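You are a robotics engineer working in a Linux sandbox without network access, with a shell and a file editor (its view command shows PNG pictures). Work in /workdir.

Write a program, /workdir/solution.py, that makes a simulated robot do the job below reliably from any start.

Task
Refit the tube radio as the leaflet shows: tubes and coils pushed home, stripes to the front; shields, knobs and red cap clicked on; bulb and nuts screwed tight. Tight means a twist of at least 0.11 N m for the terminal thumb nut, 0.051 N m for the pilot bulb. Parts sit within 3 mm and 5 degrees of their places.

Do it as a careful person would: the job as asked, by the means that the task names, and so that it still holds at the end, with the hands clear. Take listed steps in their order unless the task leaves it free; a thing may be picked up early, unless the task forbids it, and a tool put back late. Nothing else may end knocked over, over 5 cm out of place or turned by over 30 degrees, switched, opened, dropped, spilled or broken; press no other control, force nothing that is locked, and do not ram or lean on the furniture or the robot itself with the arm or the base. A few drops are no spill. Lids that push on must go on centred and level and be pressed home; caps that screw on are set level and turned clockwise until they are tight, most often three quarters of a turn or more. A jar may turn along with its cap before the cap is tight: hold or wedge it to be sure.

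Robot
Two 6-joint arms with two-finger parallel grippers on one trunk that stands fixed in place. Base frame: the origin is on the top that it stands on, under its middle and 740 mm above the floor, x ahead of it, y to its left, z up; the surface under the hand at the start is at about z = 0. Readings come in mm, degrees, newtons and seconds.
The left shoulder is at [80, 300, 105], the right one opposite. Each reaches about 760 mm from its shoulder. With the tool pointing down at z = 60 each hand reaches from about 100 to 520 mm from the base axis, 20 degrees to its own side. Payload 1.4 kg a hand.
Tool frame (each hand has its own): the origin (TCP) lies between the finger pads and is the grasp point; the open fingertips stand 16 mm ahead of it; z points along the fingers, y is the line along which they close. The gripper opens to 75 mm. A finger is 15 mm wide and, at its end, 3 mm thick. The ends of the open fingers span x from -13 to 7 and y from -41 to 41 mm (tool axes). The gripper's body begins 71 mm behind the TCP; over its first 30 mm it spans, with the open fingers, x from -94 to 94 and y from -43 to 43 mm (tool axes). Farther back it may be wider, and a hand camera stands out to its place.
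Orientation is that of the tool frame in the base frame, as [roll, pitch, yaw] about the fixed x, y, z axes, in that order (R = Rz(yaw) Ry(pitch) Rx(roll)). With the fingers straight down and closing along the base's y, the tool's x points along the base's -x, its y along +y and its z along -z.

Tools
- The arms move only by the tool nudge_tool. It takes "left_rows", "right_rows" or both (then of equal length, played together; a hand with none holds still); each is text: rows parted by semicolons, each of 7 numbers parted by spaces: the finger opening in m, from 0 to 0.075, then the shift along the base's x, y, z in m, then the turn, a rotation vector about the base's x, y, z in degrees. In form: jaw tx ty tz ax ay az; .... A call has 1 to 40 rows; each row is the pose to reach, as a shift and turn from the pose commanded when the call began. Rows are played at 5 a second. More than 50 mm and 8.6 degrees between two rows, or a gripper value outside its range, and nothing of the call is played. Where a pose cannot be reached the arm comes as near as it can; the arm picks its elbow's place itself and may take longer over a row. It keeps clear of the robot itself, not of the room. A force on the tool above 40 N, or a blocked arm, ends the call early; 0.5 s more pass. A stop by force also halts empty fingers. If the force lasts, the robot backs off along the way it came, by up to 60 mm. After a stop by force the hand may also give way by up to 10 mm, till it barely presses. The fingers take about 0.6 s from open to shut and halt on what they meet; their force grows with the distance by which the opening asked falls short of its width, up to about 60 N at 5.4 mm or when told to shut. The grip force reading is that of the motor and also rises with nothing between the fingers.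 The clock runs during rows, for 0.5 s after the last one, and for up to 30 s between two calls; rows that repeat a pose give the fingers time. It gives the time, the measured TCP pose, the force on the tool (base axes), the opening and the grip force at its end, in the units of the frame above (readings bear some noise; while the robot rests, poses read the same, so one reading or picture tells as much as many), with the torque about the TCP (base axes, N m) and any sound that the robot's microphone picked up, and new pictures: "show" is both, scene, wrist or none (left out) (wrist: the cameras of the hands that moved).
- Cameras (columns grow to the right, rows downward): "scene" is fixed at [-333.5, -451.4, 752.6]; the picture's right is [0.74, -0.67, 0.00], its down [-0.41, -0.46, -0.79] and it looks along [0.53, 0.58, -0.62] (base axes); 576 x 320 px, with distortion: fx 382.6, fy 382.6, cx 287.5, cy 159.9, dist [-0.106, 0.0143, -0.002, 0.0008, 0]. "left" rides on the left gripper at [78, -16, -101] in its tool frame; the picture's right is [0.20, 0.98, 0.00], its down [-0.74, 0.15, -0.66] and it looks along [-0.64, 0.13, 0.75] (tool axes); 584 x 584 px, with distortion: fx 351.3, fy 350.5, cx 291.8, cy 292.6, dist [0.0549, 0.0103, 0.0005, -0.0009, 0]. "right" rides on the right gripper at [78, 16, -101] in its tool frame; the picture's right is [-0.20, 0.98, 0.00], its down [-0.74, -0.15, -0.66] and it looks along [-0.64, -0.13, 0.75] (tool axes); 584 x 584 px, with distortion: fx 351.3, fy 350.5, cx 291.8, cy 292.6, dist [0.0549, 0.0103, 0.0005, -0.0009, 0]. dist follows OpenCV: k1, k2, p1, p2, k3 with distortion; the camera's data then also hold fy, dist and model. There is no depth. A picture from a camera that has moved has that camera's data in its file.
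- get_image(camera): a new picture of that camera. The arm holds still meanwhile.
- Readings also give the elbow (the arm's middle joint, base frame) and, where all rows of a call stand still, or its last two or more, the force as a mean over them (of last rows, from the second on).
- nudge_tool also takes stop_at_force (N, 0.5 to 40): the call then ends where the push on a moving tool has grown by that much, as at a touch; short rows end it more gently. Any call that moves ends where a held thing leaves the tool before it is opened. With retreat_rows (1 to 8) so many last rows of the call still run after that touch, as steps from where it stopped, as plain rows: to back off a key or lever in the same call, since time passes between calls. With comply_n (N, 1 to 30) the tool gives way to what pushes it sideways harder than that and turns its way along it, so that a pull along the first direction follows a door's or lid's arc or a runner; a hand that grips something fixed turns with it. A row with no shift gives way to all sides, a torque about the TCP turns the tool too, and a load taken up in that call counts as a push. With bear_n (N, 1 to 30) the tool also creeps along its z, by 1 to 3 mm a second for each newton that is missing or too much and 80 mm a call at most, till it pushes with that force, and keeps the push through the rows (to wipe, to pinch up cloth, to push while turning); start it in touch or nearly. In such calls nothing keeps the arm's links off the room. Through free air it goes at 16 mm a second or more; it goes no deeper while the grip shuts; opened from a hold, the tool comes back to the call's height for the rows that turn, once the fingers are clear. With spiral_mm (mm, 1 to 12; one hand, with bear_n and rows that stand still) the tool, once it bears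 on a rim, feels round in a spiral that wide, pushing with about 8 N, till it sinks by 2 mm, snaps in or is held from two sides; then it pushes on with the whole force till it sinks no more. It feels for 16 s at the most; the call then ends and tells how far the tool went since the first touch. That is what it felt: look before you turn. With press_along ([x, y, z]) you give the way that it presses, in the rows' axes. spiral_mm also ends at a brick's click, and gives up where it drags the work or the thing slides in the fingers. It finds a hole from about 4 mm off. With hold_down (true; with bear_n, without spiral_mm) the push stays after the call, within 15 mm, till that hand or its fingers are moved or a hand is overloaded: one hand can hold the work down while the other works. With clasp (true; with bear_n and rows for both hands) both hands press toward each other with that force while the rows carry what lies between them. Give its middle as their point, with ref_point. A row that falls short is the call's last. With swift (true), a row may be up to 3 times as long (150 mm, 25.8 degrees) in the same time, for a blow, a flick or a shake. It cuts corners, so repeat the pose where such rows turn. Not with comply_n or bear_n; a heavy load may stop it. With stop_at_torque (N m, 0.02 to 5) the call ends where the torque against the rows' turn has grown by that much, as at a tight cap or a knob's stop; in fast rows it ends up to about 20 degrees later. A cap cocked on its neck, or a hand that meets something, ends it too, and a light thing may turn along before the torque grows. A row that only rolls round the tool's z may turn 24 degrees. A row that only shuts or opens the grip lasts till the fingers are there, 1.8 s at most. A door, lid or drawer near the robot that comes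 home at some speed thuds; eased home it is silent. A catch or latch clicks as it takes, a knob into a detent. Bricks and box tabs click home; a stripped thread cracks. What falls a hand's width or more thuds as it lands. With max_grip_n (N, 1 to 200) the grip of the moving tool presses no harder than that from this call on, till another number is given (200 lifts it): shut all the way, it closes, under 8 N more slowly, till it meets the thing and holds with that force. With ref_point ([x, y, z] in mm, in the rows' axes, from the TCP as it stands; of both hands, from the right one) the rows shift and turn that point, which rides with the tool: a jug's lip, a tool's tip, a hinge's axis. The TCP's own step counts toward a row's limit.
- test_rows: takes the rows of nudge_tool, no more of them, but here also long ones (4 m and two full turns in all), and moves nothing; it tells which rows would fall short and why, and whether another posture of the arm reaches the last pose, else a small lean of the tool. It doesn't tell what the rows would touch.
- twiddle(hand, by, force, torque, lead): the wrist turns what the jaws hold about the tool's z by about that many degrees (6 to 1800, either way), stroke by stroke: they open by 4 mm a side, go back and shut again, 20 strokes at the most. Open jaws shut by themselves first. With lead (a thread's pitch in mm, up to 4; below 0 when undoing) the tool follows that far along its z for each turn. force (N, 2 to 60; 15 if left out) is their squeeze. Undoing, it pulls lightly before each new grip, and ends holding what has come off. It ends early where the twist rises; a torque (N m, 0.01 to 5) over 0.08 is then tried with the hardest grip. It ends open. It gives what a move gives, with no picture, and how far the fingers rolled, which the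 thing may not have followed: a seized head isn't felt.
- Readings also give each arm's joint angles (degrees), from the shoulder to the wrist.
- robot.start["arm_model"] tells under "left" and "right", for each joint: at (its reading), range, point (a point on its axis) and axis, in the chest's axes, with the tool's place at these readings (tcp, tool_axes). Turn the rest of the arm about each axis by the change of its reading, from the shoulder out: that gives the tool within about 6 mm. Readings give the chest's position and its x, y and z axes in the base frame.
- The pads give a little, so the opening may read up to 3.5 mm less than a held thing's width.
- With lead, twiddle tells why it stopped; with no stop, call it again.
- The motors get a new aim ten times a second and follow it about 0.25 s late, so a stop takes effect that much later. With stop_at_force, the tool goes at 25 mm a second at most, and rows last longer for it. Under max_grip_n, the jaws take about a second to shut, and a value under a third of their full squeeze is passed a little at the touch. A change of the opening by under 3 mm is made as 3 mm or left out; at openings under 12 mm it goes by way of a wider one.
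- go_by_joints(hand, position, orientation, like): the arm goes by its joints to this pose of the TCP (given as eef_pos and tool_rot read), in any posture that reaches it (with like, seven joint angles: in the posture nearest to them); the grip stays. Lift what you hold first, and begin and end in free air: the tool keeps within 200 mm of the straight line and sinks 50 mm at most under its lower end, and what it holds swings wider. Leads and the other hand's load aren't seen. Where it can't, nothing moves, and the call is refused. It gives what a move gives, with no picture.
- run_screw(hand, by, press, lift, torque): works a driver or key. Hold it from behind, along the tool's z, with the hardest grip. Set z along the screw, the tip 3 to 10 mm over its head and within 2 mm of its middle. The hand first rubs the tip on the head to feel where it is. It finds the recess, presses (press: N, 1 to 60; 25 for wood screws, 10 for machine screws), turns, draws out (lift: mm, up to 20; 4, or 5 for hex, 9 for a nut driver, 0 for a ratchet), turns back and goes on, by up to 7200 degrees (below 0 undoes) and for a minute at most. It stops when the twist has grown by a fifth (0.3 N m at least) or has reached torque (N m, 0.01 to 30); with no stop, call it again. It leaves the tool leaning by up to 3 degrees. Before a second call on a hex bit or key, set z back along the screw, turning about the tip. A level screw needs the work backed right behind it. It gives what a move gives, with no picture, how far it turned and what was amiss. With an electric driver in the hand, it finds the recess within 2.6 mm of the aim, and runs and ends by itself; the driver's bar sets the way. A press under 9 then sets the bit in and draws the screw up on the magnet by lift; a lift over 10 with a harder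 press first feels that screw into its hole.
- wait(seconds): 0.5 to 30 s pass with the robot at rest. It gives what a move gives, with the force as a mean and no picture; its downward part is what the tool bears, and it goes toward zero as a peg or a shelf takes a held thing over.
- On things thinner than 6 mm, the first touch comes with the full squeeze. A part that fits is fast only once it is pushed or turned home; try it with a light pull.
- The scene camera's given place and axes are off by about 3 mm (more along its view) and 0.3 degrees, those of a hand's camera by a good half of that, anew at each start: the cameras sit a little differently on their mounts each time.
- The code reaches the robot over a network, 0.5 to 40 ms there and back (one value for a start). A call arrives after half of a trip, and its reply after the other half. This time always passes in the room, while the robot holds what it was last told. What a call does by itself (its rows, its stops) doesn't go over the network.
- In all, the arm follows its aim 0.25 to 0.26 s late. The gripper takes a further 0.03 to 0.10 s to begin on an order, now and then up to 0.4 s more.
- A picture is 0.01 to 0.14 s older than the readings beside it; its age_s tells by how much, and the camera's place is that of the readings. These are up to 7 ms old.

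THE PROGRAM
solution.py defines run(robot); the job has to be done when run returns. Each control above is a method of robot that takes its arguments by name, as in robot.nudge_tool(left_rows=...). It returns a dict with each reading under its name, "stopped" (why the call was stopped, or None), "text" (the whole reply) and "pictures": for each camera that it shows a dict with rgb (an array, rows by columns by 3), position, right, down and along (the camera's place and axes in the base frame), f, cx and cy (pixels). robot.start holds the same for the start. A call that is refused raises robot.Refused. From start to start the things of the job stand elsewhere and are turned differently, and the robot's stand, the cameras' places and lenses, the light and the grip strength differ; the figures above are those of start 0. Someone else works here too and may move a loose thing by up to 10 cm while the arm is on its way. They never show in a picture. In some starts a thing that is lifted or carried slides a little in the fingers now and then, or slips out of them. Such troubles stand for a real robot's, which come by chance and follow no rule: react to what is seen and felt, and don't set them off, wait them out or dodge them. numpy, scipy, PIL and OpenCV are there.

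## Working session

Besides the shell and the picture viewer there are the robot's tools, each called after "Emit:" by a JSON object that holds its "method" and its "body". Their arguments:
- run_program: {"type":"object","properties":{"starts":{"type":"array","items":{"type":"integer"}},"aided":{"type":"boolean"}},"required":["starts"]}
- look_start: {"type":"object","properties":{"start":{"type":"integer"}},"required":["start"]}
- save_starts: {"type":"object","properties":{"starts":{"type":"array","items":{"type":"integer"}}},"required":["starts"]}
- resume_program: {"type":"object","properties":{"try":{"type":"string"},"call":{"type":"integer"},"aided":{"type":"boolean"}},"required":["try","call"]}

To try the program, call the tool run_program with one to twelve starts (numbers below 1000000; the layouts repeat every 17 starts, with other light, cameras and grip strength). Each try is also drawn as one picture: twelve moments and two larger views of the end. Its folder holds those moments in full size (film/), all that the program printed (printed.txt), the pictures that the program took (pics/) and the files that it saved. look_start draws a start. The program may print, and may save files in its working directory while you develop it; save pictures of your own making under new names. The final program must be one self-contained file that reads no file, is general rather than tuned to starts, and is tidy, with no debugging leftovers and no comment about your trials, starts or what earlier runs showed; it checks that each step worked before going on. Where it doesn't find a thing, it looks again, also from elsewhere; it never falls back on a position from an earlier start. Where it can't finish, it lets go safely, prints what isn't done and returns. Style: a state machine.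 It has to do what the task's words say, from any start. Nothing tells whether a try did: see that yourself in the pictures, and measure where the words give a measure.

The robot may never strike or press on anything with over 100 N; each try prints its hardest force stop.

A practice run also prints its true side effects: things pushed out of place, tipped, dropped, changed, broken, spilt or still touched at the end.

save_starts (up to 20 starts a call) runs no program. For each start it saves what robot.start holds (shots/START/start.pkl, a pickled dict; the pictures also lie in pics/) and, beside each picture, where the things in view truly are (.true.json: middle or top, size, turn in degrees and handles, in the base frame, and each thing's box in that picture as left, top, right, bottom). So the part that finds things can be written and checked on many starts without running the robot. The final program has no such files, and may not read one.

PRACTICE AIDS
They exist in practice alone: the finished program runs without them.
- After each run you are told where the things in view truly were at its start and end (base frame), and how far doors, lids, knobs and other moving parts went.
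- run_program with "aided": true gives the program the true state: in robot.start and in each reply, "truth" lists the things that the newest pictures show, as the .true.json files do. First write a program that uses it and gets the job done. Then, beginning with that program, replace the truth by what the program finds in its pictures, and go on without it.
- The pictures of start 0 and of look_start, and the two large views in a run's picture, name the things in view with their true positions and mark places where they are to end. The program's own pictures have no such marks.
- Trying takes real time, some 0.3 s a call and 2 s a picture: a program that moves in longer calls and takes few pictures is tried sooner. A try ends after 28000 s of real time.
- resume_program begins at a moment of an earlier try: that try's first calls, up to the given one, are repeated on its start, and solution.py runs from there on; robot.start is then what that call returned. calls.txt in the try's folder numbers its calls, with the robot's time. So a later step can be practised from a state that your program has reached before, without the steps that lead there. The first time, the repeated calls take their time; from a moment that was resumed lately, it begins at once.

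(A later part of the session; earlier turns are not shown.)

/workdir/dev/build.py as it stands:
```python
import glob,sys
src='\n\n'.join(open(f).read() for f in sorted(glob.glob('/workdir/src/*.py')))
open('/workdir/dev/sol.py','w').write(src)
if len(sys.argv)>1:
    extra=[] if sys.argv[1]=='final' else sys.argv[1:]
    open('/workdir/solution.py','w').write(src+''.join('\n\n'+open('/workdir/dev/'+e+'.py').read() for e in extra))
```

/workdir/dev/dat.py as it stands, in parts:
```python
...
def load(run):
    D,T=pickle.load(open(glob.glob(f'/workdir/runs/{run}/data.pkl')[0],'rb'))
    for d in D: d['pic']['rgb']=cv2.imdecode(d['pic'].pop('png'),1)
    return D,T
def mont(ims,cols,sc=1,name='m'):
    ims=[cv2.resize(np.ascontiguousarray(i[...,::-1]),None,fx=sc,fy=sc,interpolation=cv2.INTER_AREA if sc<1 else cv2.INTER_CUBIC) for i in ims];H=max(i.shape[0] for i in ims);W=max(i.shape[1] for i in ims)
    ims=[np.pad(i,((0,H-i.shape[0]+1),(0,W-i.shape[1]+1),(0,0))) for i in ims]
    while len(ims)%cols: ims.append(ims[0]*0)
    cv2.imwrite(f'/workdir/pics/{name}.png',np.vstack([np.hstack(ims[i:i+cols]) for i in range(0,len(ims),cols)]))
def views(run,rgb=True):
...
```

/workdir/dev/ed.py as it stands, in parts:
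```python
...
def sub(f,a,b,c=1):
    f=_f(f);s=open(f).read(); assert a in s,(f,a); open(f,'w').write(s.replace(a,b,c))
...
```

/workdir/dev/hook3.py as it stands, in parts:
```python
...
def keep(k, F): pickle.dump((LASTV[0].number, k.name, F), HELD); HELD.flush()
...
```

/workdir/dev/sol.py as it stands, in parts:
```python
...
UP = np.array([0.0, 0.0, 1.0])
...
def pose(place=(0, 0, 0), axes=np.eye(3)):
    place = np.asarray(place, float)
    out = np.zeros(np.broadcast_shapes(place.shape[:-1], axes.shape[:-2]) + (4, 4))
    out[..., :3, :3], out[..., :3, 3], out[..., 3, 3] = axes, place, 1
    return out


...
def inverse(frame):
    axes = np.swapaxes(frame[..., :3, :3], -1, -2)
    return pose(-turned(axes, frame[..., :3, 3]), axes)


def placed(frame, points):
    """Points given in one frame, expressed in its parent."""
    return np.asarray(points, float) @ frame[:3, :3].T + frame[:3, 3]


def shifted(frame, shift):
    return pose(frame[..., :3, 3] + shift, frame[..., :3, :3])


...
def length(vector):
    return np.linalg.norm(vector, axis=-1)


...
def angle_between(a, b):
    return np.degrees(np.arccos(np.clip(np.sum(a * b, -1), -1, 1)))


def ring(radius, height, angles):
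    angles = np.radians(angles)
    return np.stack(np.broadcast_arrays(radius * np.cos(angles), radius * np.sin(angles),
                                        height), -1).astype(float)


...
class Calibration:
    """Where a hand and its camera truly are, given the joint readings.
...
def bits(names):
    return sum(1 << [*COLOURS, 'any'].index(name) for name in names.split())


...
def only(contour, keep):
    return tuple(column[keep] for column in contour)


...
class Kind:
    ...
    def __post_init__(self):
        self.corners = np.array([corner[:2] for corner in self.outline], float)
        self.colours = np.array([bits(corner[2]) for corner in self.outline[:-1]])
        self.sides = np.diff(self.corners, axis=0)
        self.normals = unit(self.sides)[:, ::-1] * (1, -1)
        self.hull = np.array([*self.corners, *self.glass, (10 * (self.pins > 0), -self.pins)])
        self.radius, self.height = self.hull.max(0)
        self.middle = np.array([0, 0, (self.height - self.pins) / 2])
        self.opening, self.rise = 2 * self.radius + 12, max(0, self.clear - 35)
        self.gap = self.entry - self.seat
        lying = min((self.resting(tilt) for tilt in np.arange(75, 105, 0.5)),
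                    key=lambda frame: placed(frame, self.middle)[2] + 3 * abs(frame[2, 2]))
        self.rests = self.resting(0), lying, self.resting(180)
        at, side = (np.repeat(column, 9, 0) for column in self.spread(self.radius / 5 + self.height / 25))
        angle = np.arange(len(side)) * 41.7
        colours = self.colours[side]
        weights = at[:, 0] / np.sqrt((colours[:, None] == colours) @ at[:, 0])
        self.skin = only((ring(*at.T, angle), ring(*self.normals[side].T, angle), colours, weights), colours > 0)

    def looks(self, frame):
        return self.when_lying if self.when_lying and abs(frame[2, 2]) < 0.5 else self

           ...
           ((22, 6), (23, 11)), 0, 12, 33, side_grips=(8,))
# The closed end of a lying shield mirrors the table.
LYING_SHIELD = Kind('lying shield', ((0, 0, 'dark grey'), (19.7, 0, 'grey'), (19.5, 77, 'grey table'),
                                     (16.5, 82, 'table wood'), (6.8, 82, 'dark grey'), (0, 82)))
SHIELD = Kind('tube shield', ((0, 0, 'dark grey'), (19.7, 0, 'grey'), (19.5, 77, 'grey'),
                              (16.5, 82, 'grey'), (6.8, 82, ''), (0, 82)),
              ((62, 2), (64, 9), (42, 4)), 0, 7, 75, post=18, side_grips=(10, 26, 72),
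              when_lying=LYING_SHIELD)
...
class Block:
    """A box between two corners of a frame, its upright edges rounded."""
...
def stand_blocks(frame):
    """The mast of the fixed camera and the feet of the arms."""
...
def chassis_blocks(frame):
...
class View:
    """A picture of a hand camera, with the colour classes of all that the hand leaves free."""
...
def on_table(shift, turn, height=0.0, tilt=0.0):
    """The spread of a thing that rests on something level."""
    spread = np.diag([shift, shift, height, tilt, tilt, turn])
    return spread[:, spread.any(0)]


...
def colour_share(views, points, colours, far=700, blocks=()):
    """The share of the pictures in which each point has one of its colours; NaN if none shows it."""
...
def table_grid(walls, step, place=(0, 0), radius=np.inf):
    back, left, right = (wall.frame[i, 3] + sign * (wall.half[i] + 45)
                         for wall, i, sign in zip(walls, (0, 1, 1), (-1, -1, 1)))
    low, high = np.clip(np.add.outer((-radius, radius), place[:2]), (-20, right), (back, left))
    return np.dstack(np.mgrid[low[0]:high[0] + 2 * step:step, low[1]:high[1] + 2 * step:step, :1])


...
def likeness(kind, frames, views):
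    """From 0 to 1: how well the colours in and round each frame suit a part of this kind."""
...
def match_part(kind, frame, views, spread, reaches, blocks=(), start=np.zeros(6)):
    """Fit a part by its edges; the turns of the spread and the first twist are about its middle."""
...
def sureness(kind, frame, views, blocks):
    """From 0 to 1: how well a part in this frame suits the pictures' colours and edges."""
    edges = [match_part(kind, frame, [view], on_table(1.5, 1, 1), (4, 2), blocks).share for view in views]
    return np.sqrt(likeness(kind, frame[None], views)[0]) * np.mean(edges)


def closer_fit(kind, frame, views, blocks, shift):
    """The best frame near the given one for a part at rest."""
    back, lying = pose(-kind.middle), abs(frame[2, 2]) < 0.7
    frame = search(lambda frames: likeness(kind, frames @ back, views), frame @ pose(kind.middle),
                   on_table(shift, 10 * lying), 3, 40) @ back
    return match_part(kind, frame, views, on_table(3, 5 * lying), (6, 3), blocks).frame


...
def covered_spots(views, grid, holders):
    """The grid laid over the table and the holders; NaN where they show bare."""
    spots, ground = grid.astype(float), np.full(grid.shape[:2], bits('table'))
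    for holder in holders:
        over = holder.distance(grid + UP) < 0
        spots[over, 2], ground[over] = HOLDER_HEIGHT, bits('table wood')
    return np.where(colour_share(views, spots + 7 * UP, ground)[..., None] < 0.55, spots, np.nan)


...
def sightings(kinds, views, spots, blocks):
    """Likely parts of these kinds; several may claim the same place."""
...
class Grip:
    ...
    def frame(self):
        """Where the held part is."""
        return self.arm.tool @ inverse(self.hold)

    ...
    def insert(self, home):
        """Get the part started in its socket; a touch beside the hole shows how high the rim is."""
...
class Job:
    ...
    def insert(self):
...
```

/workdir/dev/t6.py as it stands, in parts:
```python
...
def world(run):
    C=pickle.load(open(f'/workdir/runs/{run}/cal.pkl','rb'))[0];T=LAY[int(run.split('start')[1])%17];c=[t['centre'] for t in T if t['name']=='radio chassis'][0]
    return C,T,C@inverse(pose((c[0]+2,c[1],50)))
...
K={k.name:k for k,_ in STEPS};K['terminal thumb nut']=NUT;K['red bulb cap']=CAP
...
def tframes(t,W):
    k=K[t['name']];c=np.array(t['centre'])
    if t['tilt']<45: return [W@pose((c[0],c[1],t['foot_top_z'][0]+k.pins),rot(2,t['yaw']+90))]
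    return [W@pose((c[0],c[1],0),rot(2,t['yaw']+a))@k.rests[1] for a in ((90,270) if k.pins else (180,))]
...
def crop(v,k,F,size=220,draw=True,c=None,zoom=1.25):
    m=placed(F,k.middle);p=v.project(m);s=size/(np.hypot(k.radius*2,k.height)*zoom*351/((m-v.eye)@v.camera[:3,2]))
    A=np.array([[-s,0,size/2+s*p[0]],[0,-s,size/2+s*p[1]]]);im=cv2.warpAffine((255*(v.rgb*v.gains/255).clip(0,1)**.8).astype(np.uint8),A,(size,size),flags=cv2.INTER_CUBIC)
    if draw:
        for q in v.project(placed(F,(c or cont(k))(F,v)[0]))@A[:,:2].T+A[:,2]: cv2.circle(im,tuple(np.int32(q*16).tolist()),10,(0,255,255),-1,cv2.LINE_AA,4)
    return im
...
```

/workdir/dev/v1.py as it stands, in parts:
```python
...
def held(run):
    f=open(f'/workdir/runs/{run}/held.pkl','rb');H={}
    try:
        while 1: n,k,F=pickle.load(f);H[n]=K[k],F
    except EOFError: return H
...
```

```bash
cd /workdir/dev; cat t6.py dat.py | cut -c1-260; sed -n 1,43p ../src/25_contours.py
```

```text
from sol import *
from dat import *
import os,time,sys
np.set_printoptions(precision=1,suppress=True,linewidth=190)
def loadv(run,final=True,keep=None):
    D=views(run,False);M={}
    V=[]
    for i,d in enumerate(D):
        if keep and not keep(i,d): continue
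        h=d['hand'];last=[x for x in D if x['hand']==h][-1];m=Calibration(h,d['mount']);m.values=(last if final else d)['values']
        d['pic']['rgb']=cv2.imdecode(d['pic'].pop('png'),1)
        v=View(d['pic'],m,d['joints'],d['width'],last['gains']);v.tag=d['tag'];v.truth=d['truth'];v.gains=last['gains'];v.number=i;v.clock=d['clock'];V.append(v)
    return V
def mosaic(V,step=2.5,x=(-250,800),y=(-1100,1100),z=0):
    X,Y=np.mgrid[x[1]:x[0]:-step,y[1]:y[0]:-step];P=np.dstack([X,Y,X*0+z]);out=np.zeros(X.shape+(3,),np.uint8);best=np.full(X.shape,1e9)
    for v in V:
        p=v.project(P);d=length(P-v.eye)/v.eye[2];ok=(v.classes_at(p)>0)&(d<best)
        out[ok]=np.clip(cv2.remap(v.rgb,np.float32(p),None,1)*v.gains,0,255)[ok];best[ok]=d[ok]
    return out
LAY=pickle.load(open('/workdir/dev/LAY.pkl','rb'))
def world(run):
    C=pickle.load(open(f'/workdir/runs/{run}/cal.pkl','rb'))[0];T=LAY[int(run.split('start')[1])%17];c=[t['centre'] for t in T if t['name']=='radio chassis'][0]
    return C,T,C@inverse(pose((c[0]+2,c[1],50)))
def poly(im,v,P,col=(0,255,255),closed=True): cv2.polylines(im,[np.int32(v.project(P)*16)],closed,col,1,cv2.LINE_AA,4)
K={k.name:k for k,_ in STEPS};K['terminal thumb nut']=NUT;K['red bulb cap']=CAP
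RUNS=['014_start18','014_start19','014_start22','014_start25','015_start40','015_start44','015_start46','015_start47','015_start48','015_start49','015_start50']
def tframes(t,W):
    k=K[t['name']];c=np.array(t['centre'])
    if t['tilt']<45: return [W@pose((c[0],c[1],t['foot_top_z'][0]+k.pins),rot(2,t['yaw']+90))]
    return [W@pose((c[0],c[1],0),rot(2,t['yaw']+a))@k.rests[1] for a in ((90,270) if k.pins else (180,))]
def eye(F,v): return placed(inverse(F),v.eye)
def cont(k): return lambda F,v:k.contour(eye(F,v))
def seeing(V,k,F,far=420,blocks=()):
    P=placed(F,np.concatenate([ring(k.radius,z,np.arange(0,360,60)) for z in (2,k.height)]))
    return sorted([v for v in V if (v.classes_at(v.project(P))>0).all() and length(v.eye-F[:3,3])<far and in_sight(P,v.eye,blocks).all()],key=lambda v:length(v.eye-F[:3,3]))
def crop(v,k,F,size=220,draw=True,c=None,zoom=1.25):
    m=placed(F,k.middle);p=v.project(m);s=size/(np.hypot(k.radius*2,k.height)*zoom*351/((m-v.eye)@v.camera[:3,2]))
    A=np.array([[-s,0,size/2+s*p[0]],[0,-s,size/2+s*p[1]]]);im=cv2.warpAffine((255*(v.rgb*v.gains/255).clip(0,1)**.8).astype(np.uint8),A,(size,size),flags=cv2.INTER_CUBIC)
    if draw:
        for q in v.project(placed(F,(c or cont(k))(F,v)[0]))@A[:,:2].T+A[:,2]: cv2.circle(im,tuple(np.int32(q*16).tolist()),10,(0,255,255),-1,cv2.LINE_AA,4)
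    return im
def profile(v,k,F,size=430,draw=True):
    e=eye(F,v);a=heading(e)+90;H=max(k.height+k.pins,2*k.radius)+8;s=size/H
    Z,R=np.mgrid[0:size,0:int((2*k.radius+10)*s)];z=k.height+4-Z/s;r=R/s-k.radius-5
    im=cv2.remap((255*(v.rgb/255)**.7).astype(np.uint8),np.float32(v.project(placed(F,ring(r,z,a)))),None,cv2.INTER_CUBIC)
    for q in range(-10,int(k.height)+4,10 if H>45 else 5): y=int((k.height+4-q)*s);im[y:y+1,::8]=(255,255,0);cv2.putText(im,str(q),(0,y-1),0,.35,(255,255,0))
    for q in range(-20,21,10 if H>45 else 5):
        x=int((q+k.radius+5)*s)
        if x>=0: im[::8,x:x+1]=(255,255,0)
    if draw:
        P=cont(k)(F,v)[0];n=ring(1,0,a-90);P=e+(P-e)*(-(e@n)/((P-e)@n))[:,None]
        for p in P: cv2.circle(im,(int((p@ring(1,0,a)+k.radius+5)*s*16),int((k.height+4-p[2])*s*16)),12,(0,255,255),-1,cv2.LINE_AA,4)
    return im
import pickle,glob,cv2,numpy as np
def load(run):
    D,T=pickle.load(open(glob.glob(f'/workdir/runs/{run}/data.pkl')[0],'rb'))
    for d in D: d['pic']['rgb']=cv2.imdecode(d['pic'].pop('png'),1)
    return D,T
def mont(ims,cols,sc=1,name='m'):
    ims=[cv2.resize(np.ascontiguousarray(i[...,::-1]),None,fx=sc,fy=sc,interpolation=cv2.INTER_AREA if sc<1 else cv2.INTER_CUBIC) for i in ims];H=max(i.shape[0] for i in ims);W=max(i.shape[1] for i in ims)
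    ims=[np.pad(i,((0,H-i.shape[0]+1),(0,W-i.shape[1]+1),(0,0))) for i in ims]
    while len(ims)%cols: ims.append(ims[0]*0)
    cv2.imwrite(f'/workdir/pics/{name}.png',np.vstack([np.hstack(ims[i:i+cols]) for i in range(0,len(ims),cols)]))
def views(run,rgb=True):
    D=[]
    for f in sorted(glob.glob(f'/workdir/runs/{run}/views*.pkl')):
        f=open(f,'rb')
        try:
            while 1: D.append(pickle.load(f))
        except (EOFError,pickle.UnpicklingError): pass
    if rgb:
        for d in D: d['pic']['rgb']=cv2.imdecode(d['pic'].pop('png'),1)
    return D
# ---------------------------------------------------------------------------------- contours
# A contour is a tuple of arrays: points, tangents, outward directions, and the colour classes
# on their inner and outer side.

TABLE_GREEN = np.array([100.0, 135.0, 110.0])
# Ranges of hue, saturation and brightness once the table has its usual green. They may overlap.
COLOURS = {'table': ((118, 160), (0.17, 0.4), (42, 230)),
           'wood': ((31, 48), (0.33, 0.55), (68, 999)),
           'red': ((-18, 16), (0.42, 1), (50, 999)),
           'yellow': ((35, 62), (0.56, 1), (60, 999)),
           'blue': ((200, 290), (0.2, 1), (35, 999)),
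           'brown': ((-15, 35), (0.2, 0.8), (20, 130)),
           'brass': ((38, 90), (0.52, 1), (35, 999)),
           'copper': ((-60, 29), (0.2, 1), (45, 999)),
           'dark': ((-60, 300), (0, 1), (0, 66)),
           'grey': ((-60, 300), (0, 0.165), (45, 999)),
           'pale': ((-60, 118), (0, 0.3), (80, 999)),
           'white': ((-60, 300), (0, 0.2), (140, 999))}


@lru_cache(None)
def bits(names):
    return sum(1 << [*COLOURS, 'any'].index(name) for name in names.split())


def circle(radius, height, inner, outer, count, centre=(0, 0)):
    angles = np.arange(count) * 360 / count
    return (ring(radius, height, angles) + (*centre, 0), ring(1, 0, angles + 90), ring(1, 0, angles),
            np.full(count, bits(inner)), np.full(count, bits(outer)))


def stroke(start, end, outward, inner, outer, count):
    along = np.subtract(end, start)
    return (start + np.outer((np.arange(count) + 1) / (count + 1), along), np.tile(along, (count, 1)),
            np.tile(outward, (count, 1)), np.full(count, bits(inner)), np.full(count, bits(outer)))


def joined(contours):
    return tuple(np.concatenate(column) for column in zip(*contours))


def only(contour, keep):
    return tuple(column[keep] for column in contour)
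```

```bash
cd /workdir/dev; export OMP_NUM_THREADS=1 OPENBLAS_NUM_THREADS=1; cat > mk_insp.py <<'E'
# collects inspect/pick views per kind -> insp/<run>.pkl : list of (kind name, tag, believed frame, truth frame(s), [raw views], C, W)
from t6 import *
import re,glob
os.makedirs('insp',exist_ok=True)
for path in sorted(sum([glob.glob(f'/workdir/runs/{p}_start*') for p in sys.argv[1:]],[])):
    run=os.path.basename(path)
    if not os.path.exists(path+'/cal.pkl'): continue
    C,T,W=world(run);D=views(run,False);H=[]
    f=open(path+'/held.pkl','rb')
    try:
        while 1:H.append(pickle.load(f))
    except EOFError:pass
    H={h[0]:h for h in H};out=[];looks=[];state=''
    for l in open(path+'/log.txt'):
        if re.match(r' [A-Z_]+ ',l): state=l.split()[0];looks=[]
        m=re.match(r'   look .*\((\d+),',l)
        if m: looks.append(int(m[1]))
        m=re.match(r'  (insp|refit) (\d+)',l)
        if m and int(m[2])<len(D):
            n=int(m[2]);_,name,F=H[n];k=K[name];ns=list(looks) if m[1]=='insp' else [n]
            tr=[t for i in ns for t in D[i]['truth'] if K.get(t['name']) is k]
            tr=sorted(tr,key=lambda t:length(placed(W,t['centre'])-placed(F,k.middle)))[:1]
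            al={(t['name'],tuple(t['centre'])):t for i in ns for t in D[i]['truth']}
            out.append(dict(run=run,name=name,tag=m[1],F=F,t=tr and tr[0],all=list(al.values()),V=[dict(D[i],truth=None,number=i) for i in ns],C=C,W=W))
    pickle.dump(out,open(f'insp/{run}.pkl','wb'));print(run,len(D),len(out))
E
python mk_insp.py 024 026; du -sh insp
cat > ei.py <<'E'
from t6 import *
import glob
def mkview(d):
    m=Calibration(d['hand'],d['mount']);m.values=d['values'];p=dict(d['pic'],rgb=cv2.imdecode(d['pic']['png'],1))
    v=View(p,m,d['joints'],d['width'],d['gains']);v.gains=d['gains'];v.number=d['number'];return v
def events(keep):
    for f in sorted(glob.glob('insp/*.pkl')):
        for e in pickle.load(open(f,'rb')):
            if keep(e):
                e['V']=[mkview(d) for d in e['V']];e['k']=K[e['name']]
                e['B']=chassis_blocks(e['C'])+stand_blocks(e['W'])
                if e['t']: e['T']=min(tframes(e['t'],e['W']),key=lambda G:-G[:3,2]@e['F'][:3,2])
                yield e
E
cat > sh4.py <<'E'
from ei import *
ims=[]
for e in events(lambda e:e['name']=='tube shield' and e['tag']=='insp' and e['t'] and e['t']['tilt']<45):
    if len(ims)>=32 or e['run']=='026_start67' and e['V'][0].number>232: continue
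    for v in e['V'][:2]:
        m=match_part(SHIELD,e['T'],[v],on_table(1.5,1,1),(4,2),e['B'])
        im=crop(v,SHIELD,m.frame,190,draw=False,zoom=1.1);cv2.putText(im,f"{e['run'][-2:]} L{likeness(SHIELD,m.frame[None],[v])[0]:.2f} E{m.share:.2f}",(2,12),0,.45,(255,255,0));ims.append(im)
mont(ims,8,name='sh')
E
python sh4.py
```

```text
024_start51 0 0
024_start52 0 0
024_start53 0 0
024_start54 0 0
024_start55 0 0
024_start56 0 0
024_start57 0 0
024_start58 0 0
024_start59 0 0
026_start55 271 70
026_start60 247 62
026_start61 269 68
026_start62 256 64
026_start63 279 65
026_start64 257 66
026_start65 114 17
026_start66 269 73
026_start67 325 83
026_start70 309 90
347M	insp
```

View /workdir/pics/sh.png

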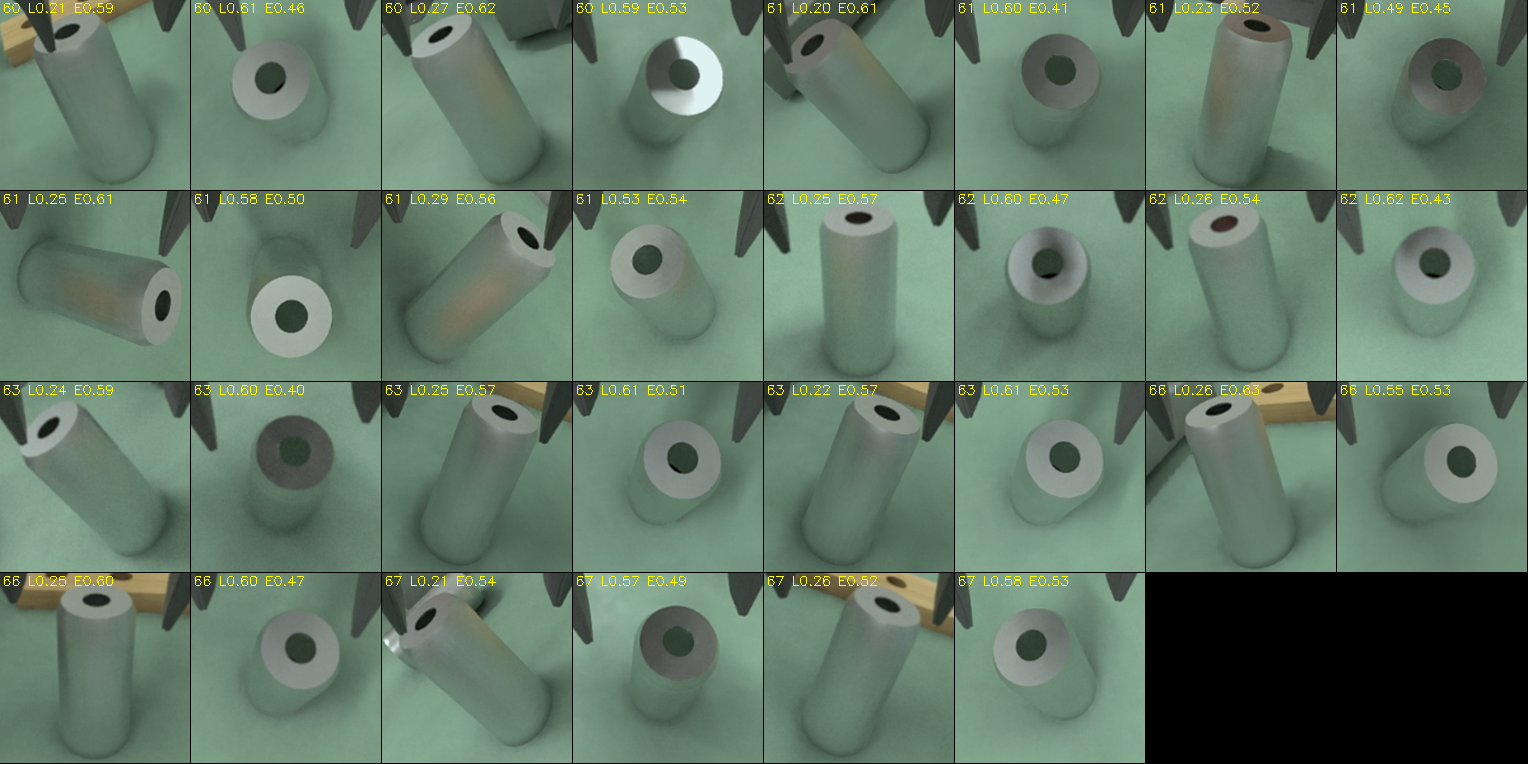

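```bash
cd /workdir/dev; export OMP_NUM_THREADS=1 OPENBLAS_NUM_THREADS=1; rm insp/024*; cat > sh5.py <<'E'
from ei import *
ims=[];R={}
for e in events(lambda e:e['t']):
    k=e['k'];d=placed(inverse(e['T']),placed(e['F'],k.middle))-k.middle;ly=e['t']['tilt']>45
    R.setdefault((k.name,ly,e['tag']),[]).append((length(d),angle_between(e['T'][:3,2],e['F'][:3,2]),sureness(k,e['F'],e['V'],e['B'])))
    if k is SHIELD and ly:
        print(e['run'][-2:],e['tag'],d.round(1),'%.1f %.2f'%R[k.name,ly,e['tag']][-1][1:],end='\n' if e['tag']=='insp' and 0 else ' | ')
        if e['tag']=='insp' and len(ims)<36:
          for v in (e['V']*2)[:3]:
            m=match_part(SHIELD,e['F'],[v],on_table(1.5,1,1),(4,2),e['B'])
            im=crop(v,SHIELD,m.frame,170,draw=False,zoom=1.1);cv2.putText(im,f"{e['run'][-2:]} L{likeness(SHIELD,m.frame[None],[v])[0]:.2f} E{m.share:.2f}",(2,12),0,.45,(255,255,0));ims.append(im)
mont(ims,9,name='sh');print()
for k,v in sorted(R.items()): v=np.array(v);print(k,len(v),'err med %.1f max %.1f'%(np.median(v[:,0]),v[:,0].max()),'ang max %.1f'%v[:,1].max(),'sure min %.2f med %.2f'%(v[:,2].min(),np.median(v[:,2])))
E
python sh5.py
```

```text
55 insp [ 0.  -0.7 -0.8] 0.6 0.42 | 55 refit [-0.1 -0.1 -0.8] 0.1 0.63 | 55 refit [-0.2  0.1 -0.3] 0.0 0.67 | 60 insp [   0.  -872.8  164.7] 52.4 0.02 | 60 insp [ 0.   0.8 -1. ] 0.2 0.50 | 60 refit [-0.2  2.2 -2.6] 0.1 0.61 | 60 refit [-0.4  2.5 -3.4] 0.2 0.43 | 60 insp [ 0.  -0.2  0.2] 1.0 0.47 | 60 refit [-0.1  0.2  0.3] 0.2 0.65 | 60 refit [0.1 0.3 1. ] 0.4 0.61 | 61 insp [-0.  -0.3 -0.1] 0.5 0.45 | 61 refit [-0.  -0.2  0.5] 0.4 0.60 | 61 refit [0.1 0.5 0.9] 0.4 0.61 | 61 insp [ 0.  -1.7 -0.4] 1.6 0.39 | 61 refit [ 0.3 -0.7  0.3] 0.1 0.61 | 61 refit [ 0.1  0.3 -0.5] 0.3 0.61 | 62 insp [ 0.  -0.5  0.5] 89.7 0.43 |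 62 refit [0.2 0.6 0.4] 89.7 0.50 | 62 refit [ 0.1  0.3 -0. ] 89.6 0.57 | 62 insp [0.  0.5 0.7] 0.3 0.45 | 62 refit [-0.   3.6  0.1] 0.6 0.48 | 62 refit [-0.1  3.4 -0.7] 0.1 0.21 | 63 insp [ 0.  -0.5 -0.9] 0.5 0.56 | 63 refit [ 0.  -0.5 -1.6] 1.1 0.53 | 63 refit [ 0.1  0.9 -2.5] 0.3 0.30 | 63 insp [-0.   1.2  0.4] 0.2 0.46 | 63 refit [-0.1  1.1 -0.1] 0.4 0.43 | 63 refit [-0.2  2.5 -0.6] 0.4 0.36 | 64 insp [ 0.  -0.3  0.7] 1.9 0.44 | 64 refit [0.3 0.4 2.8] 0.3 0.62 | 64 refit [0.5 3.3 2.1] 86.7 0.32 | 64 insp [ 0.  -0.1 -1.2] 0.2 0.43 | 64 refit [ 0.1  0.2 -0.5] 6.5 0.29 | 64 refit [0.1 0.  1.7] 86.1 0.20 | 64 insp [-0.  -1.  -1.5] 90.4 0.52 | 64 refit [-0.1 -0.5  1.9] 89.2 0.34 | 64 refit [-0.   1.4  2.3] 89.0 0.29 | 66 insp [-0.   0.1  0.6] 0.4 0.47 | 66 refit [-0.   0.5  0.8] 1.1 0.39 | 66 refit [-0.1  0.3  1.4] 0.5 0.36 | 66 insp [-0.  -0.9  0.8] 0.3 0.44 | 66 refit [-0.1 -1.   0.1] 0.7 0.38 | 66 refit [-0.1 -0.3  1. ] 0.3 0.31 | 67 insp [0.  0.7 0.2] 0.1 0.48 | 67 refit [0.2 1.  1.7] 0.1 0.64 | 67 refit [0.2 0.7 1.2] 0.1 0.57 | 67 insp [ 0.  -0.7  1. ] 1.9 0.49 | 67 refit [-0.  -2.4  0.6] 3.0 0.36 | 67 refit [-0.  -2.8  1. ] 3.4 0.28 | 
('blue coil', False, 'insp') 8 err med 0.7 max 2.2 ang max 0.0 sure min 0.59 med 0.70
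('blue coil', False, 'refit') 16 err med 0.6 max 2.0 ang max 0.0 sure min 0.57 med 0.67
('large knob', False, 'insp') 9 err med 0.4 max 2.0 ang max 0.0 sure min 0.60 med 0.85
('large knob', False, 'refit') 17 err med 0.7 max 2.3 ang max 0.0 sure min 0.69 med 0.78
('pilot bulb', False, 'refit') 16 err med 1.6 max 4.1 ang max 0.0 sure min 0.42 med 0.60
('pilot bulb', True, 'insp') 23 err med 1.0 max 81.1 ang max 91.2 sure min 0.00 med 0.87
('pilot bulb', True, 'refit') 22 err med 1.3 max 3.4 ang max 90.3 sure min 0.43 med 0.81
('power tube', False, 'insp') 14 err med 0.8 max 3.4 ang max 0.0 sure min 0.31 med 0.60
('power tube', False, 'refit') 28 err med 1.0 max 3.1 ang max 0.0 sure min 0.19 med 0.54
('rectifier tube', False, 'insp') 5 err med 1.0 max 2.0 ang max 0.0 sure min 0.47 med 0.56
('rectifier tube', False, 'refit') 10 err med 1.8 max 2.5 ang max 0.0 sure min 0.38 med 0.62
('red cap', False, 'refit') 12 err med 1.4 max 2.4 ang max 0.0 sure min 0.33 med 0.39
('red cap', True, 'insp') 11 err med 0.8 max 3.5 ang max 90.8 sure min 0.49 med 0.62
('red cap', True, 'refit') 22 err med 1.0 max 2.2 ang max 90.7 sure min 0.08 med 0.55
('red coil', False, 'insp') 8 err med 0.5 max 0.9 ang max 0.0 sure min 0.68 med 0.71
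('red coil', False, 'refit') 16 err med 1.0 max 3.1 ang max 0.0 sure min 0.47 med 0.63
('slim tube', False, 'insp') 16 err med 0.9 max 2.7 ang max 0.0 sure min 0.61 med 0.67
('slim tube', False, 'refit') 76 err med 1.8 max 2.8 ang max 0.0 sure min 0.30 med 0.37
('small knob', False, 'insp') 18 err med 1.1 max 3.0 ang max 0.0 sure min 0.63 med 0.76
('small knob', False, 'refit') 36 err med 1.2 max 5.0 ang max 0.0 sure min 0.15 med 0.63
('thumb nut', False, 'insp') 29 err med 0.8 max 86.1 ang max 0.0 sure min 0.00 med 0.79
('thumb nut', False, 'refit') 49 err med 0.9 max 86.1 ang max 0.0 sure min 0.00 med 0.61
('thumb nut', True, 'insp') 1 err med 46.1 max 46.1 ang max 91.0 sure min 0.43 med 0.43
('thumb nut', True, 'refit') 2 err med 45.9 max 45.9 ang max 91.0 sure min 0.28 med 0.38
('tube shield', False, 'insp') 38 err med 1.0 max 4.5 ang max 0.0 sure min 0.21 med 0.35
('tube shield', False, 'refit') 27 err med 0.6 max 3.0 ang max 0.0 sure min 0.00 med 0.27
('tube shield', True, 'insp') 17 err med 1.0 max 888.2 ang max 90.4 sure min 0.02 med 0.45
('tube shield', True, 'refit') 32 err med 1.4 max 4.2 ang max 89.7 sure min 0.20 med 0.46
('yellow coil', False, 'insp') 8 err med 0.6 max 3.9 ang max 0.0 sure min 0.43 med 0.71
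('yellow coil', False, 'refit') 16 err med 0.9 max 4.2 ang max 0.0 sure min 0.41 med 0.65
('yellow coil', True, 'insp') 3 err med 4.7 max 5.5 ang max 12.6 sure min 0.50 med 0.54
('yellow coil', True, 'refit') 7 err med 1.7 max 2.3 ang max 12.1 sure min 0.01 med 0.43
```

View /workdir/pics/sh.png

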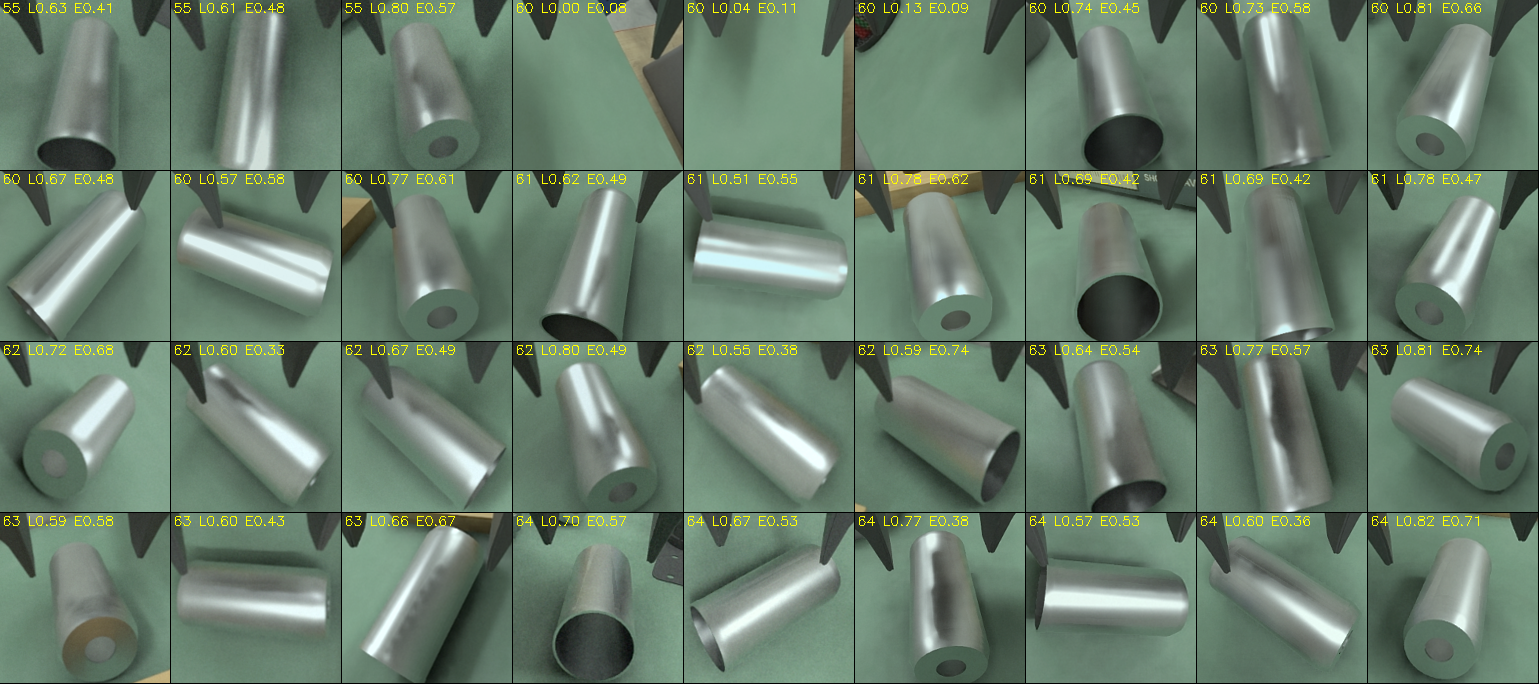

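```bash
cd /workdir/dev; export OMP_NUM_THREADS=1 OPENBLAS_NUM_THREADS=1; cat ed.py; cat > sh6.py <<'E'
from ei import *
import sol
def wallsof(C): return [Block(pose((1200,0,0)),(-300,-2000,0),(300,2000,900)),Block(pose((0,1500,0)),(-2000,-300,0),(2000,300,900)),Block(pose((0,-1500,0)),(-2000,-300,0),(2000,300,900))]
A=[];Rf=[]
for e in events(lambda e:e['name']=='tube shield' and e['t'] and e['t']['tilt']<45):
    if e['run']=='026_start67' and e['V'][0].number>240: continue
    T=e['T'];m=placed(T,SHIELD.middle)
    if e['tag']=='insp':
        g=table_grid(wallsof(0),4,m,40);P=sorted(sightings([SHIELD],e['V'],covered_spots(e['V'],g,[]),e['B']),key=lambda p:-p.sureness)
        X=closer_fit(SHIELD,shifted(T,(3,-3,0)),e['V'],e['B'],5)
        print(e['run'][-2:],[(round(float(p.sureness),2),round(length(p.middle-m)),round(p.frame[2,2])) for p in P[:3]],'prior %.2f %.1f'%(sureness(SHIELD,X,e['V'],e['B']),length((X-T)[:3,3])))
    else:
        X=match_part(SHIELD,shifted(T,(2,-2,0)),e['V'],on_table(2.5,0,.6),(12,8,4,2),e['B']).frame
        Rf.append((T[2,3]>30,sureness(SHIELD,X,e['V'],e['B']),length((X-T)[:3,3])))
print(' '.join('%d:%.2f/%.1f'%r for r in sorted(Rf)))
E
python sh6.py
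```

```text
import glob
def _f(f): return glob.glob(f'/workdir/src/{f}*')[0] if str(f).isdigit() else '/workdir/'+f
def sub(f,a,b,c=1):
    f=_f(f);s=open(f).read(); assert a in s,(f,a); open(f,'w').write(s.replace(a,b,c))
def between(f,a,z,b):
    f=_f(f);s=open(f).read(); i=s.index(a); j=s.index(z,i) if z else len(s); open(f,'w').write(s[:i]+b+s[j:])
60 [(0.31, 1, 1), (0.31, 1, 1), (0.18, 41, 0)] prior 0.32 0.6
60 [(0.36, 1, 1), (0.17, 31, 0), (0.1, 29, 0)] prior 0.37 1.0
61 [(0.17, 6, 1), (0.13, 39, 0), (0.09, 49, 0)] prior 0.31 0.3
61 [(0.17, 6, 1), (0.16, 28, 0), (0.15, 23, 0)] prior 0.29 0.5
61 [(0.32, 1, 1), (0.16, 28, 0), (0.12, 26, 0)] prior 0.19 3.5
61 [(0.33, 1, 1), (0.16, 21, 0), (0.15, 33, 1)] prior 0.32 0.1
62 [(0.3, 0, 1), (0.14, 33, 0), (0.13, 23, 0)] prior 0.31 0.0
62 [(0.29, 1, 1), (0.29, 1, 1), (0.17, 28, 0)] prior 0.30 0.7
63 [(0.28, 1, 1), (0.16, 41, 0), (0.15, 37, 0)] prior 0.31 0.8
63 [(0.31, 0, 1), (0.15, 38, 0), (0.15, 32, 0)] prior 0.34 0.4
63 [(0.32, 0, 1), (0.14, 43, 0), (0.13, 43, 0)] prior 0.34 0.1
66 [(0.16, 37, 0), (0.14, 11, 1), (0.11, 22, 1)] prior 0.37 1.0
66 [(0.32, 0, 1), (0.32, 0, 1), (0.16, 41, 0)] prior 0.33 0.3
67 [(0.16, 11, 1), (0.16, 38, 0), (0.11, 55, 0)] prior 0.29 2.3
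67 [(0.23, 1, 1), (0.14, 42, 0), (0.14, 9, 1)] prior 0.31 1.0
67 [(0.18, 8, 1), (0.13, 39, 0), (0.13, 29, 1)] prior 0.34 1.3
67 [(0.17, 40, 0), (0.16, 13, 1), (0.16, 13, 1)] prior 0.34 1.1
0:0.00/2.5 0:0.24/0.5 0:0.24/1.1 0:0.24/1.8 0:0.24/3.0 0:0.25/0.2 0:0.25/0.1 0:0.25/0.8 0:0.25/2.2 0:0.26/0.6 0:0.26/0.3 0:0.26/0.9 0:0.27/2.9 0:0.27/2.0 0:0.30/0.3 1:0.25/1.2 1:0.26/0.5 1:0.26/0.3 1:0.28/0.5 1:0.29/0.6 1:0.29/0.9 1:0.29/1.1 1:0.30/0.2 1:0.30/1.0 1:0.31/0.4 1:0.33/0.4 1:0.35/0.4
```

```bash
cd /workdir/dev; export OMP_NUM_THREADS=1 OPENBLAS_NUM_THREADS=1; cp -r ../src src_026; cat > /tmp/e.py <<'E'
import sys;sys.path.insert(0,'/workdir/dev')
from ed import *
sub(30,"""        self.skin = only((ring(*at.T, angle), ring(*self.normals[side].T, angle), colours, weights), colours > 0)
""","""        self.skin = only((ring(*at.T, angle), ring(*self.normals[side].T, angle), colours, weights),
                         (colours > 0) & (colours < bits('any')))
""")
sub(30,"# The closed end of a lying shield mirrors the table.","# The upright faces of a shield mirror what it rests on.")
sub(30,"""((0, 0, 'dark grey'), (19.7, 0, 'grey'), (19.5, 77, 'grey'),
                              (16.5, 82, 'grey'), (6.8, 82, ''), (0, 82)),""","""((0, 0, 'dark grey'), (19.7, 0, 'grey any'), (19.5, 77, 'grey table'),
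                              (16.5, 82, 'grey pale'), (6.8, 82, 'dark table'), (0, 82)),""")
sub(44,"""    return np.where(colour_share(views, spots + 7 * UP, ground)[..., None] < 0.55, spots, np.nan)
""","""    bare = [colour_share(views, spots + height * UP, ground) for height in (7, SHIELD.height)]
    return np.where(np.fmin(*bare)[..., None] < 0.55, spots, np.nan)
""")
E
python /tmp/e.py; python build.py; python sh6.py
```

```text
60 [(0.55, 1, 1), (0.55, 1, 1), (0.55, 1, 1)] prior 0.59 0.6
60 [(0.54, 1, 1), (0.54, 1, 1), (0.54, 1, 1)] prior 0.57 1.0
61 [(0.46, 0, 1), (0.46, 0, 1), (0.46, 0, 1)] prior 0.48 0.3
61 [(0.45, 0, 1), (0.45, 0, 1), (0.45, 0, 1)] prior 0.47 0.5
61 [(0.48, 1, 1), (0.48, 1, 1), (0.48, 1, 1)] prior 0.51 1.0
61 [(0.49, 1, 1), (0.49, 1, 1), (0.49, 1, 1)] prior 0.51 1.0
62 [(0.46, 0, 1), (0.46, 0, 1), (0.46, 0, 1)] prior 0.49 0.1
62 [(0.43, 1, 1), (0.43, 1, 1), (0.43, 1, 1)] prior 0.47 0.7
63 [(0.43, 1, 1), (0.43, 1, 1), (0.43, 1, 1)] prior 0.47 0.8
63 [(0.49, 0, 1), (0.49, 0, 1), (0.49, 0, 1)] prior 0.52 0.4
63 [(0.49, 0, 1), (0.49, 0, 1), (0.49, 0, 1)] prior 0.53 0.2
66 [(0.54, 1, 1), (0.54, 1, 1), (0.54, 1, 1)] prior 0.58 0.8
66 [(0.54, 0, 1), (0.54, 0, 1), (0.54, 0, 1)] prior 0.55 0.3
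67 [(0.44, 1, 1), (0.44, 1, 1), (0.44, 1, 1)] prior 0.47 1.2
67 [(0.5, 1, 1), (0.5, 1, 1), (0.5, 1, 1)] prior 0.54 1.0
67 [(0.56, 1, 1), (0.56, 1, 1), (0.56, 1, 1)] prior 0.59 1.4
67 [(0.54, 1, 1), (0.54, 1, 1), (0.54, 1, 1)] prior 0.59 1.2
0:0.18/2.5 0:0.22/1.1 0:0.44/0.9 0:0.44/1.7 0:0.46/0.3 0:0.49/0.2 0:0.49/0.6 0:0.50/0.1 0:0.50/0.5 0:0.51/0.8 0:0.51/2.0 0:0.53/2.9 0:0.53/0.3 0:0.57/3.1 0:0.60/2.2 1:0.31/1.2 1:0.34/1.0 1:0.34/1.1 1:0.36/0.5 1:0.37/0.3 1:0.38/0.4 1:0.40/0.5 1:0.53/0.5 1:0.53/0.2 1:0.53/0.5 1:0.55/0.9 1:0.55/0.5
```

```bash
cd /workdir/dev; export OMP_NUM_THREADS=1 OPENBLAS_NUM_THREADS=1; cat > sh7.py <<'E'
from ei import *
L=[]
for e in events(lambda e:e['t'] and e['tag']=='refit'):
    k=e['k'];s=sureness(k,e['F'],e['V'],e['B']);d=length(placed(e['T'],k.middle)-placed(e['F'],k.middle));v=e['V'][0]
    if (s<.25 or d>3.5) and d<20:
        im=crop(v,k,e['F'],250,zoom=1.5);cv2.putText(im,f"{e['run'][-2:]} #{v.number} s{s:.2f} d{d:.1f}",(2,12),0,.45,(255,255,0));L.append((s,im))
L.sort(key=lambda x:x[0]);mont([x[1] for x in L[:18]],6,name='sh')
E
python sh7.py; cat c1.py | head -40
```

```text
from off import *
for run in [RUNS[int(i)] for i in sys.argv[1:]]:
    b=bench_of(run);b.explore()
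    print(run,b.chassis[:2,3].round(),[(c.frame[:2,3].round(),c.half[:2].round()) for c in b.clutter],[k.name for k in b.missing()],names(b,*world(run)[1:]),flush=True)
```

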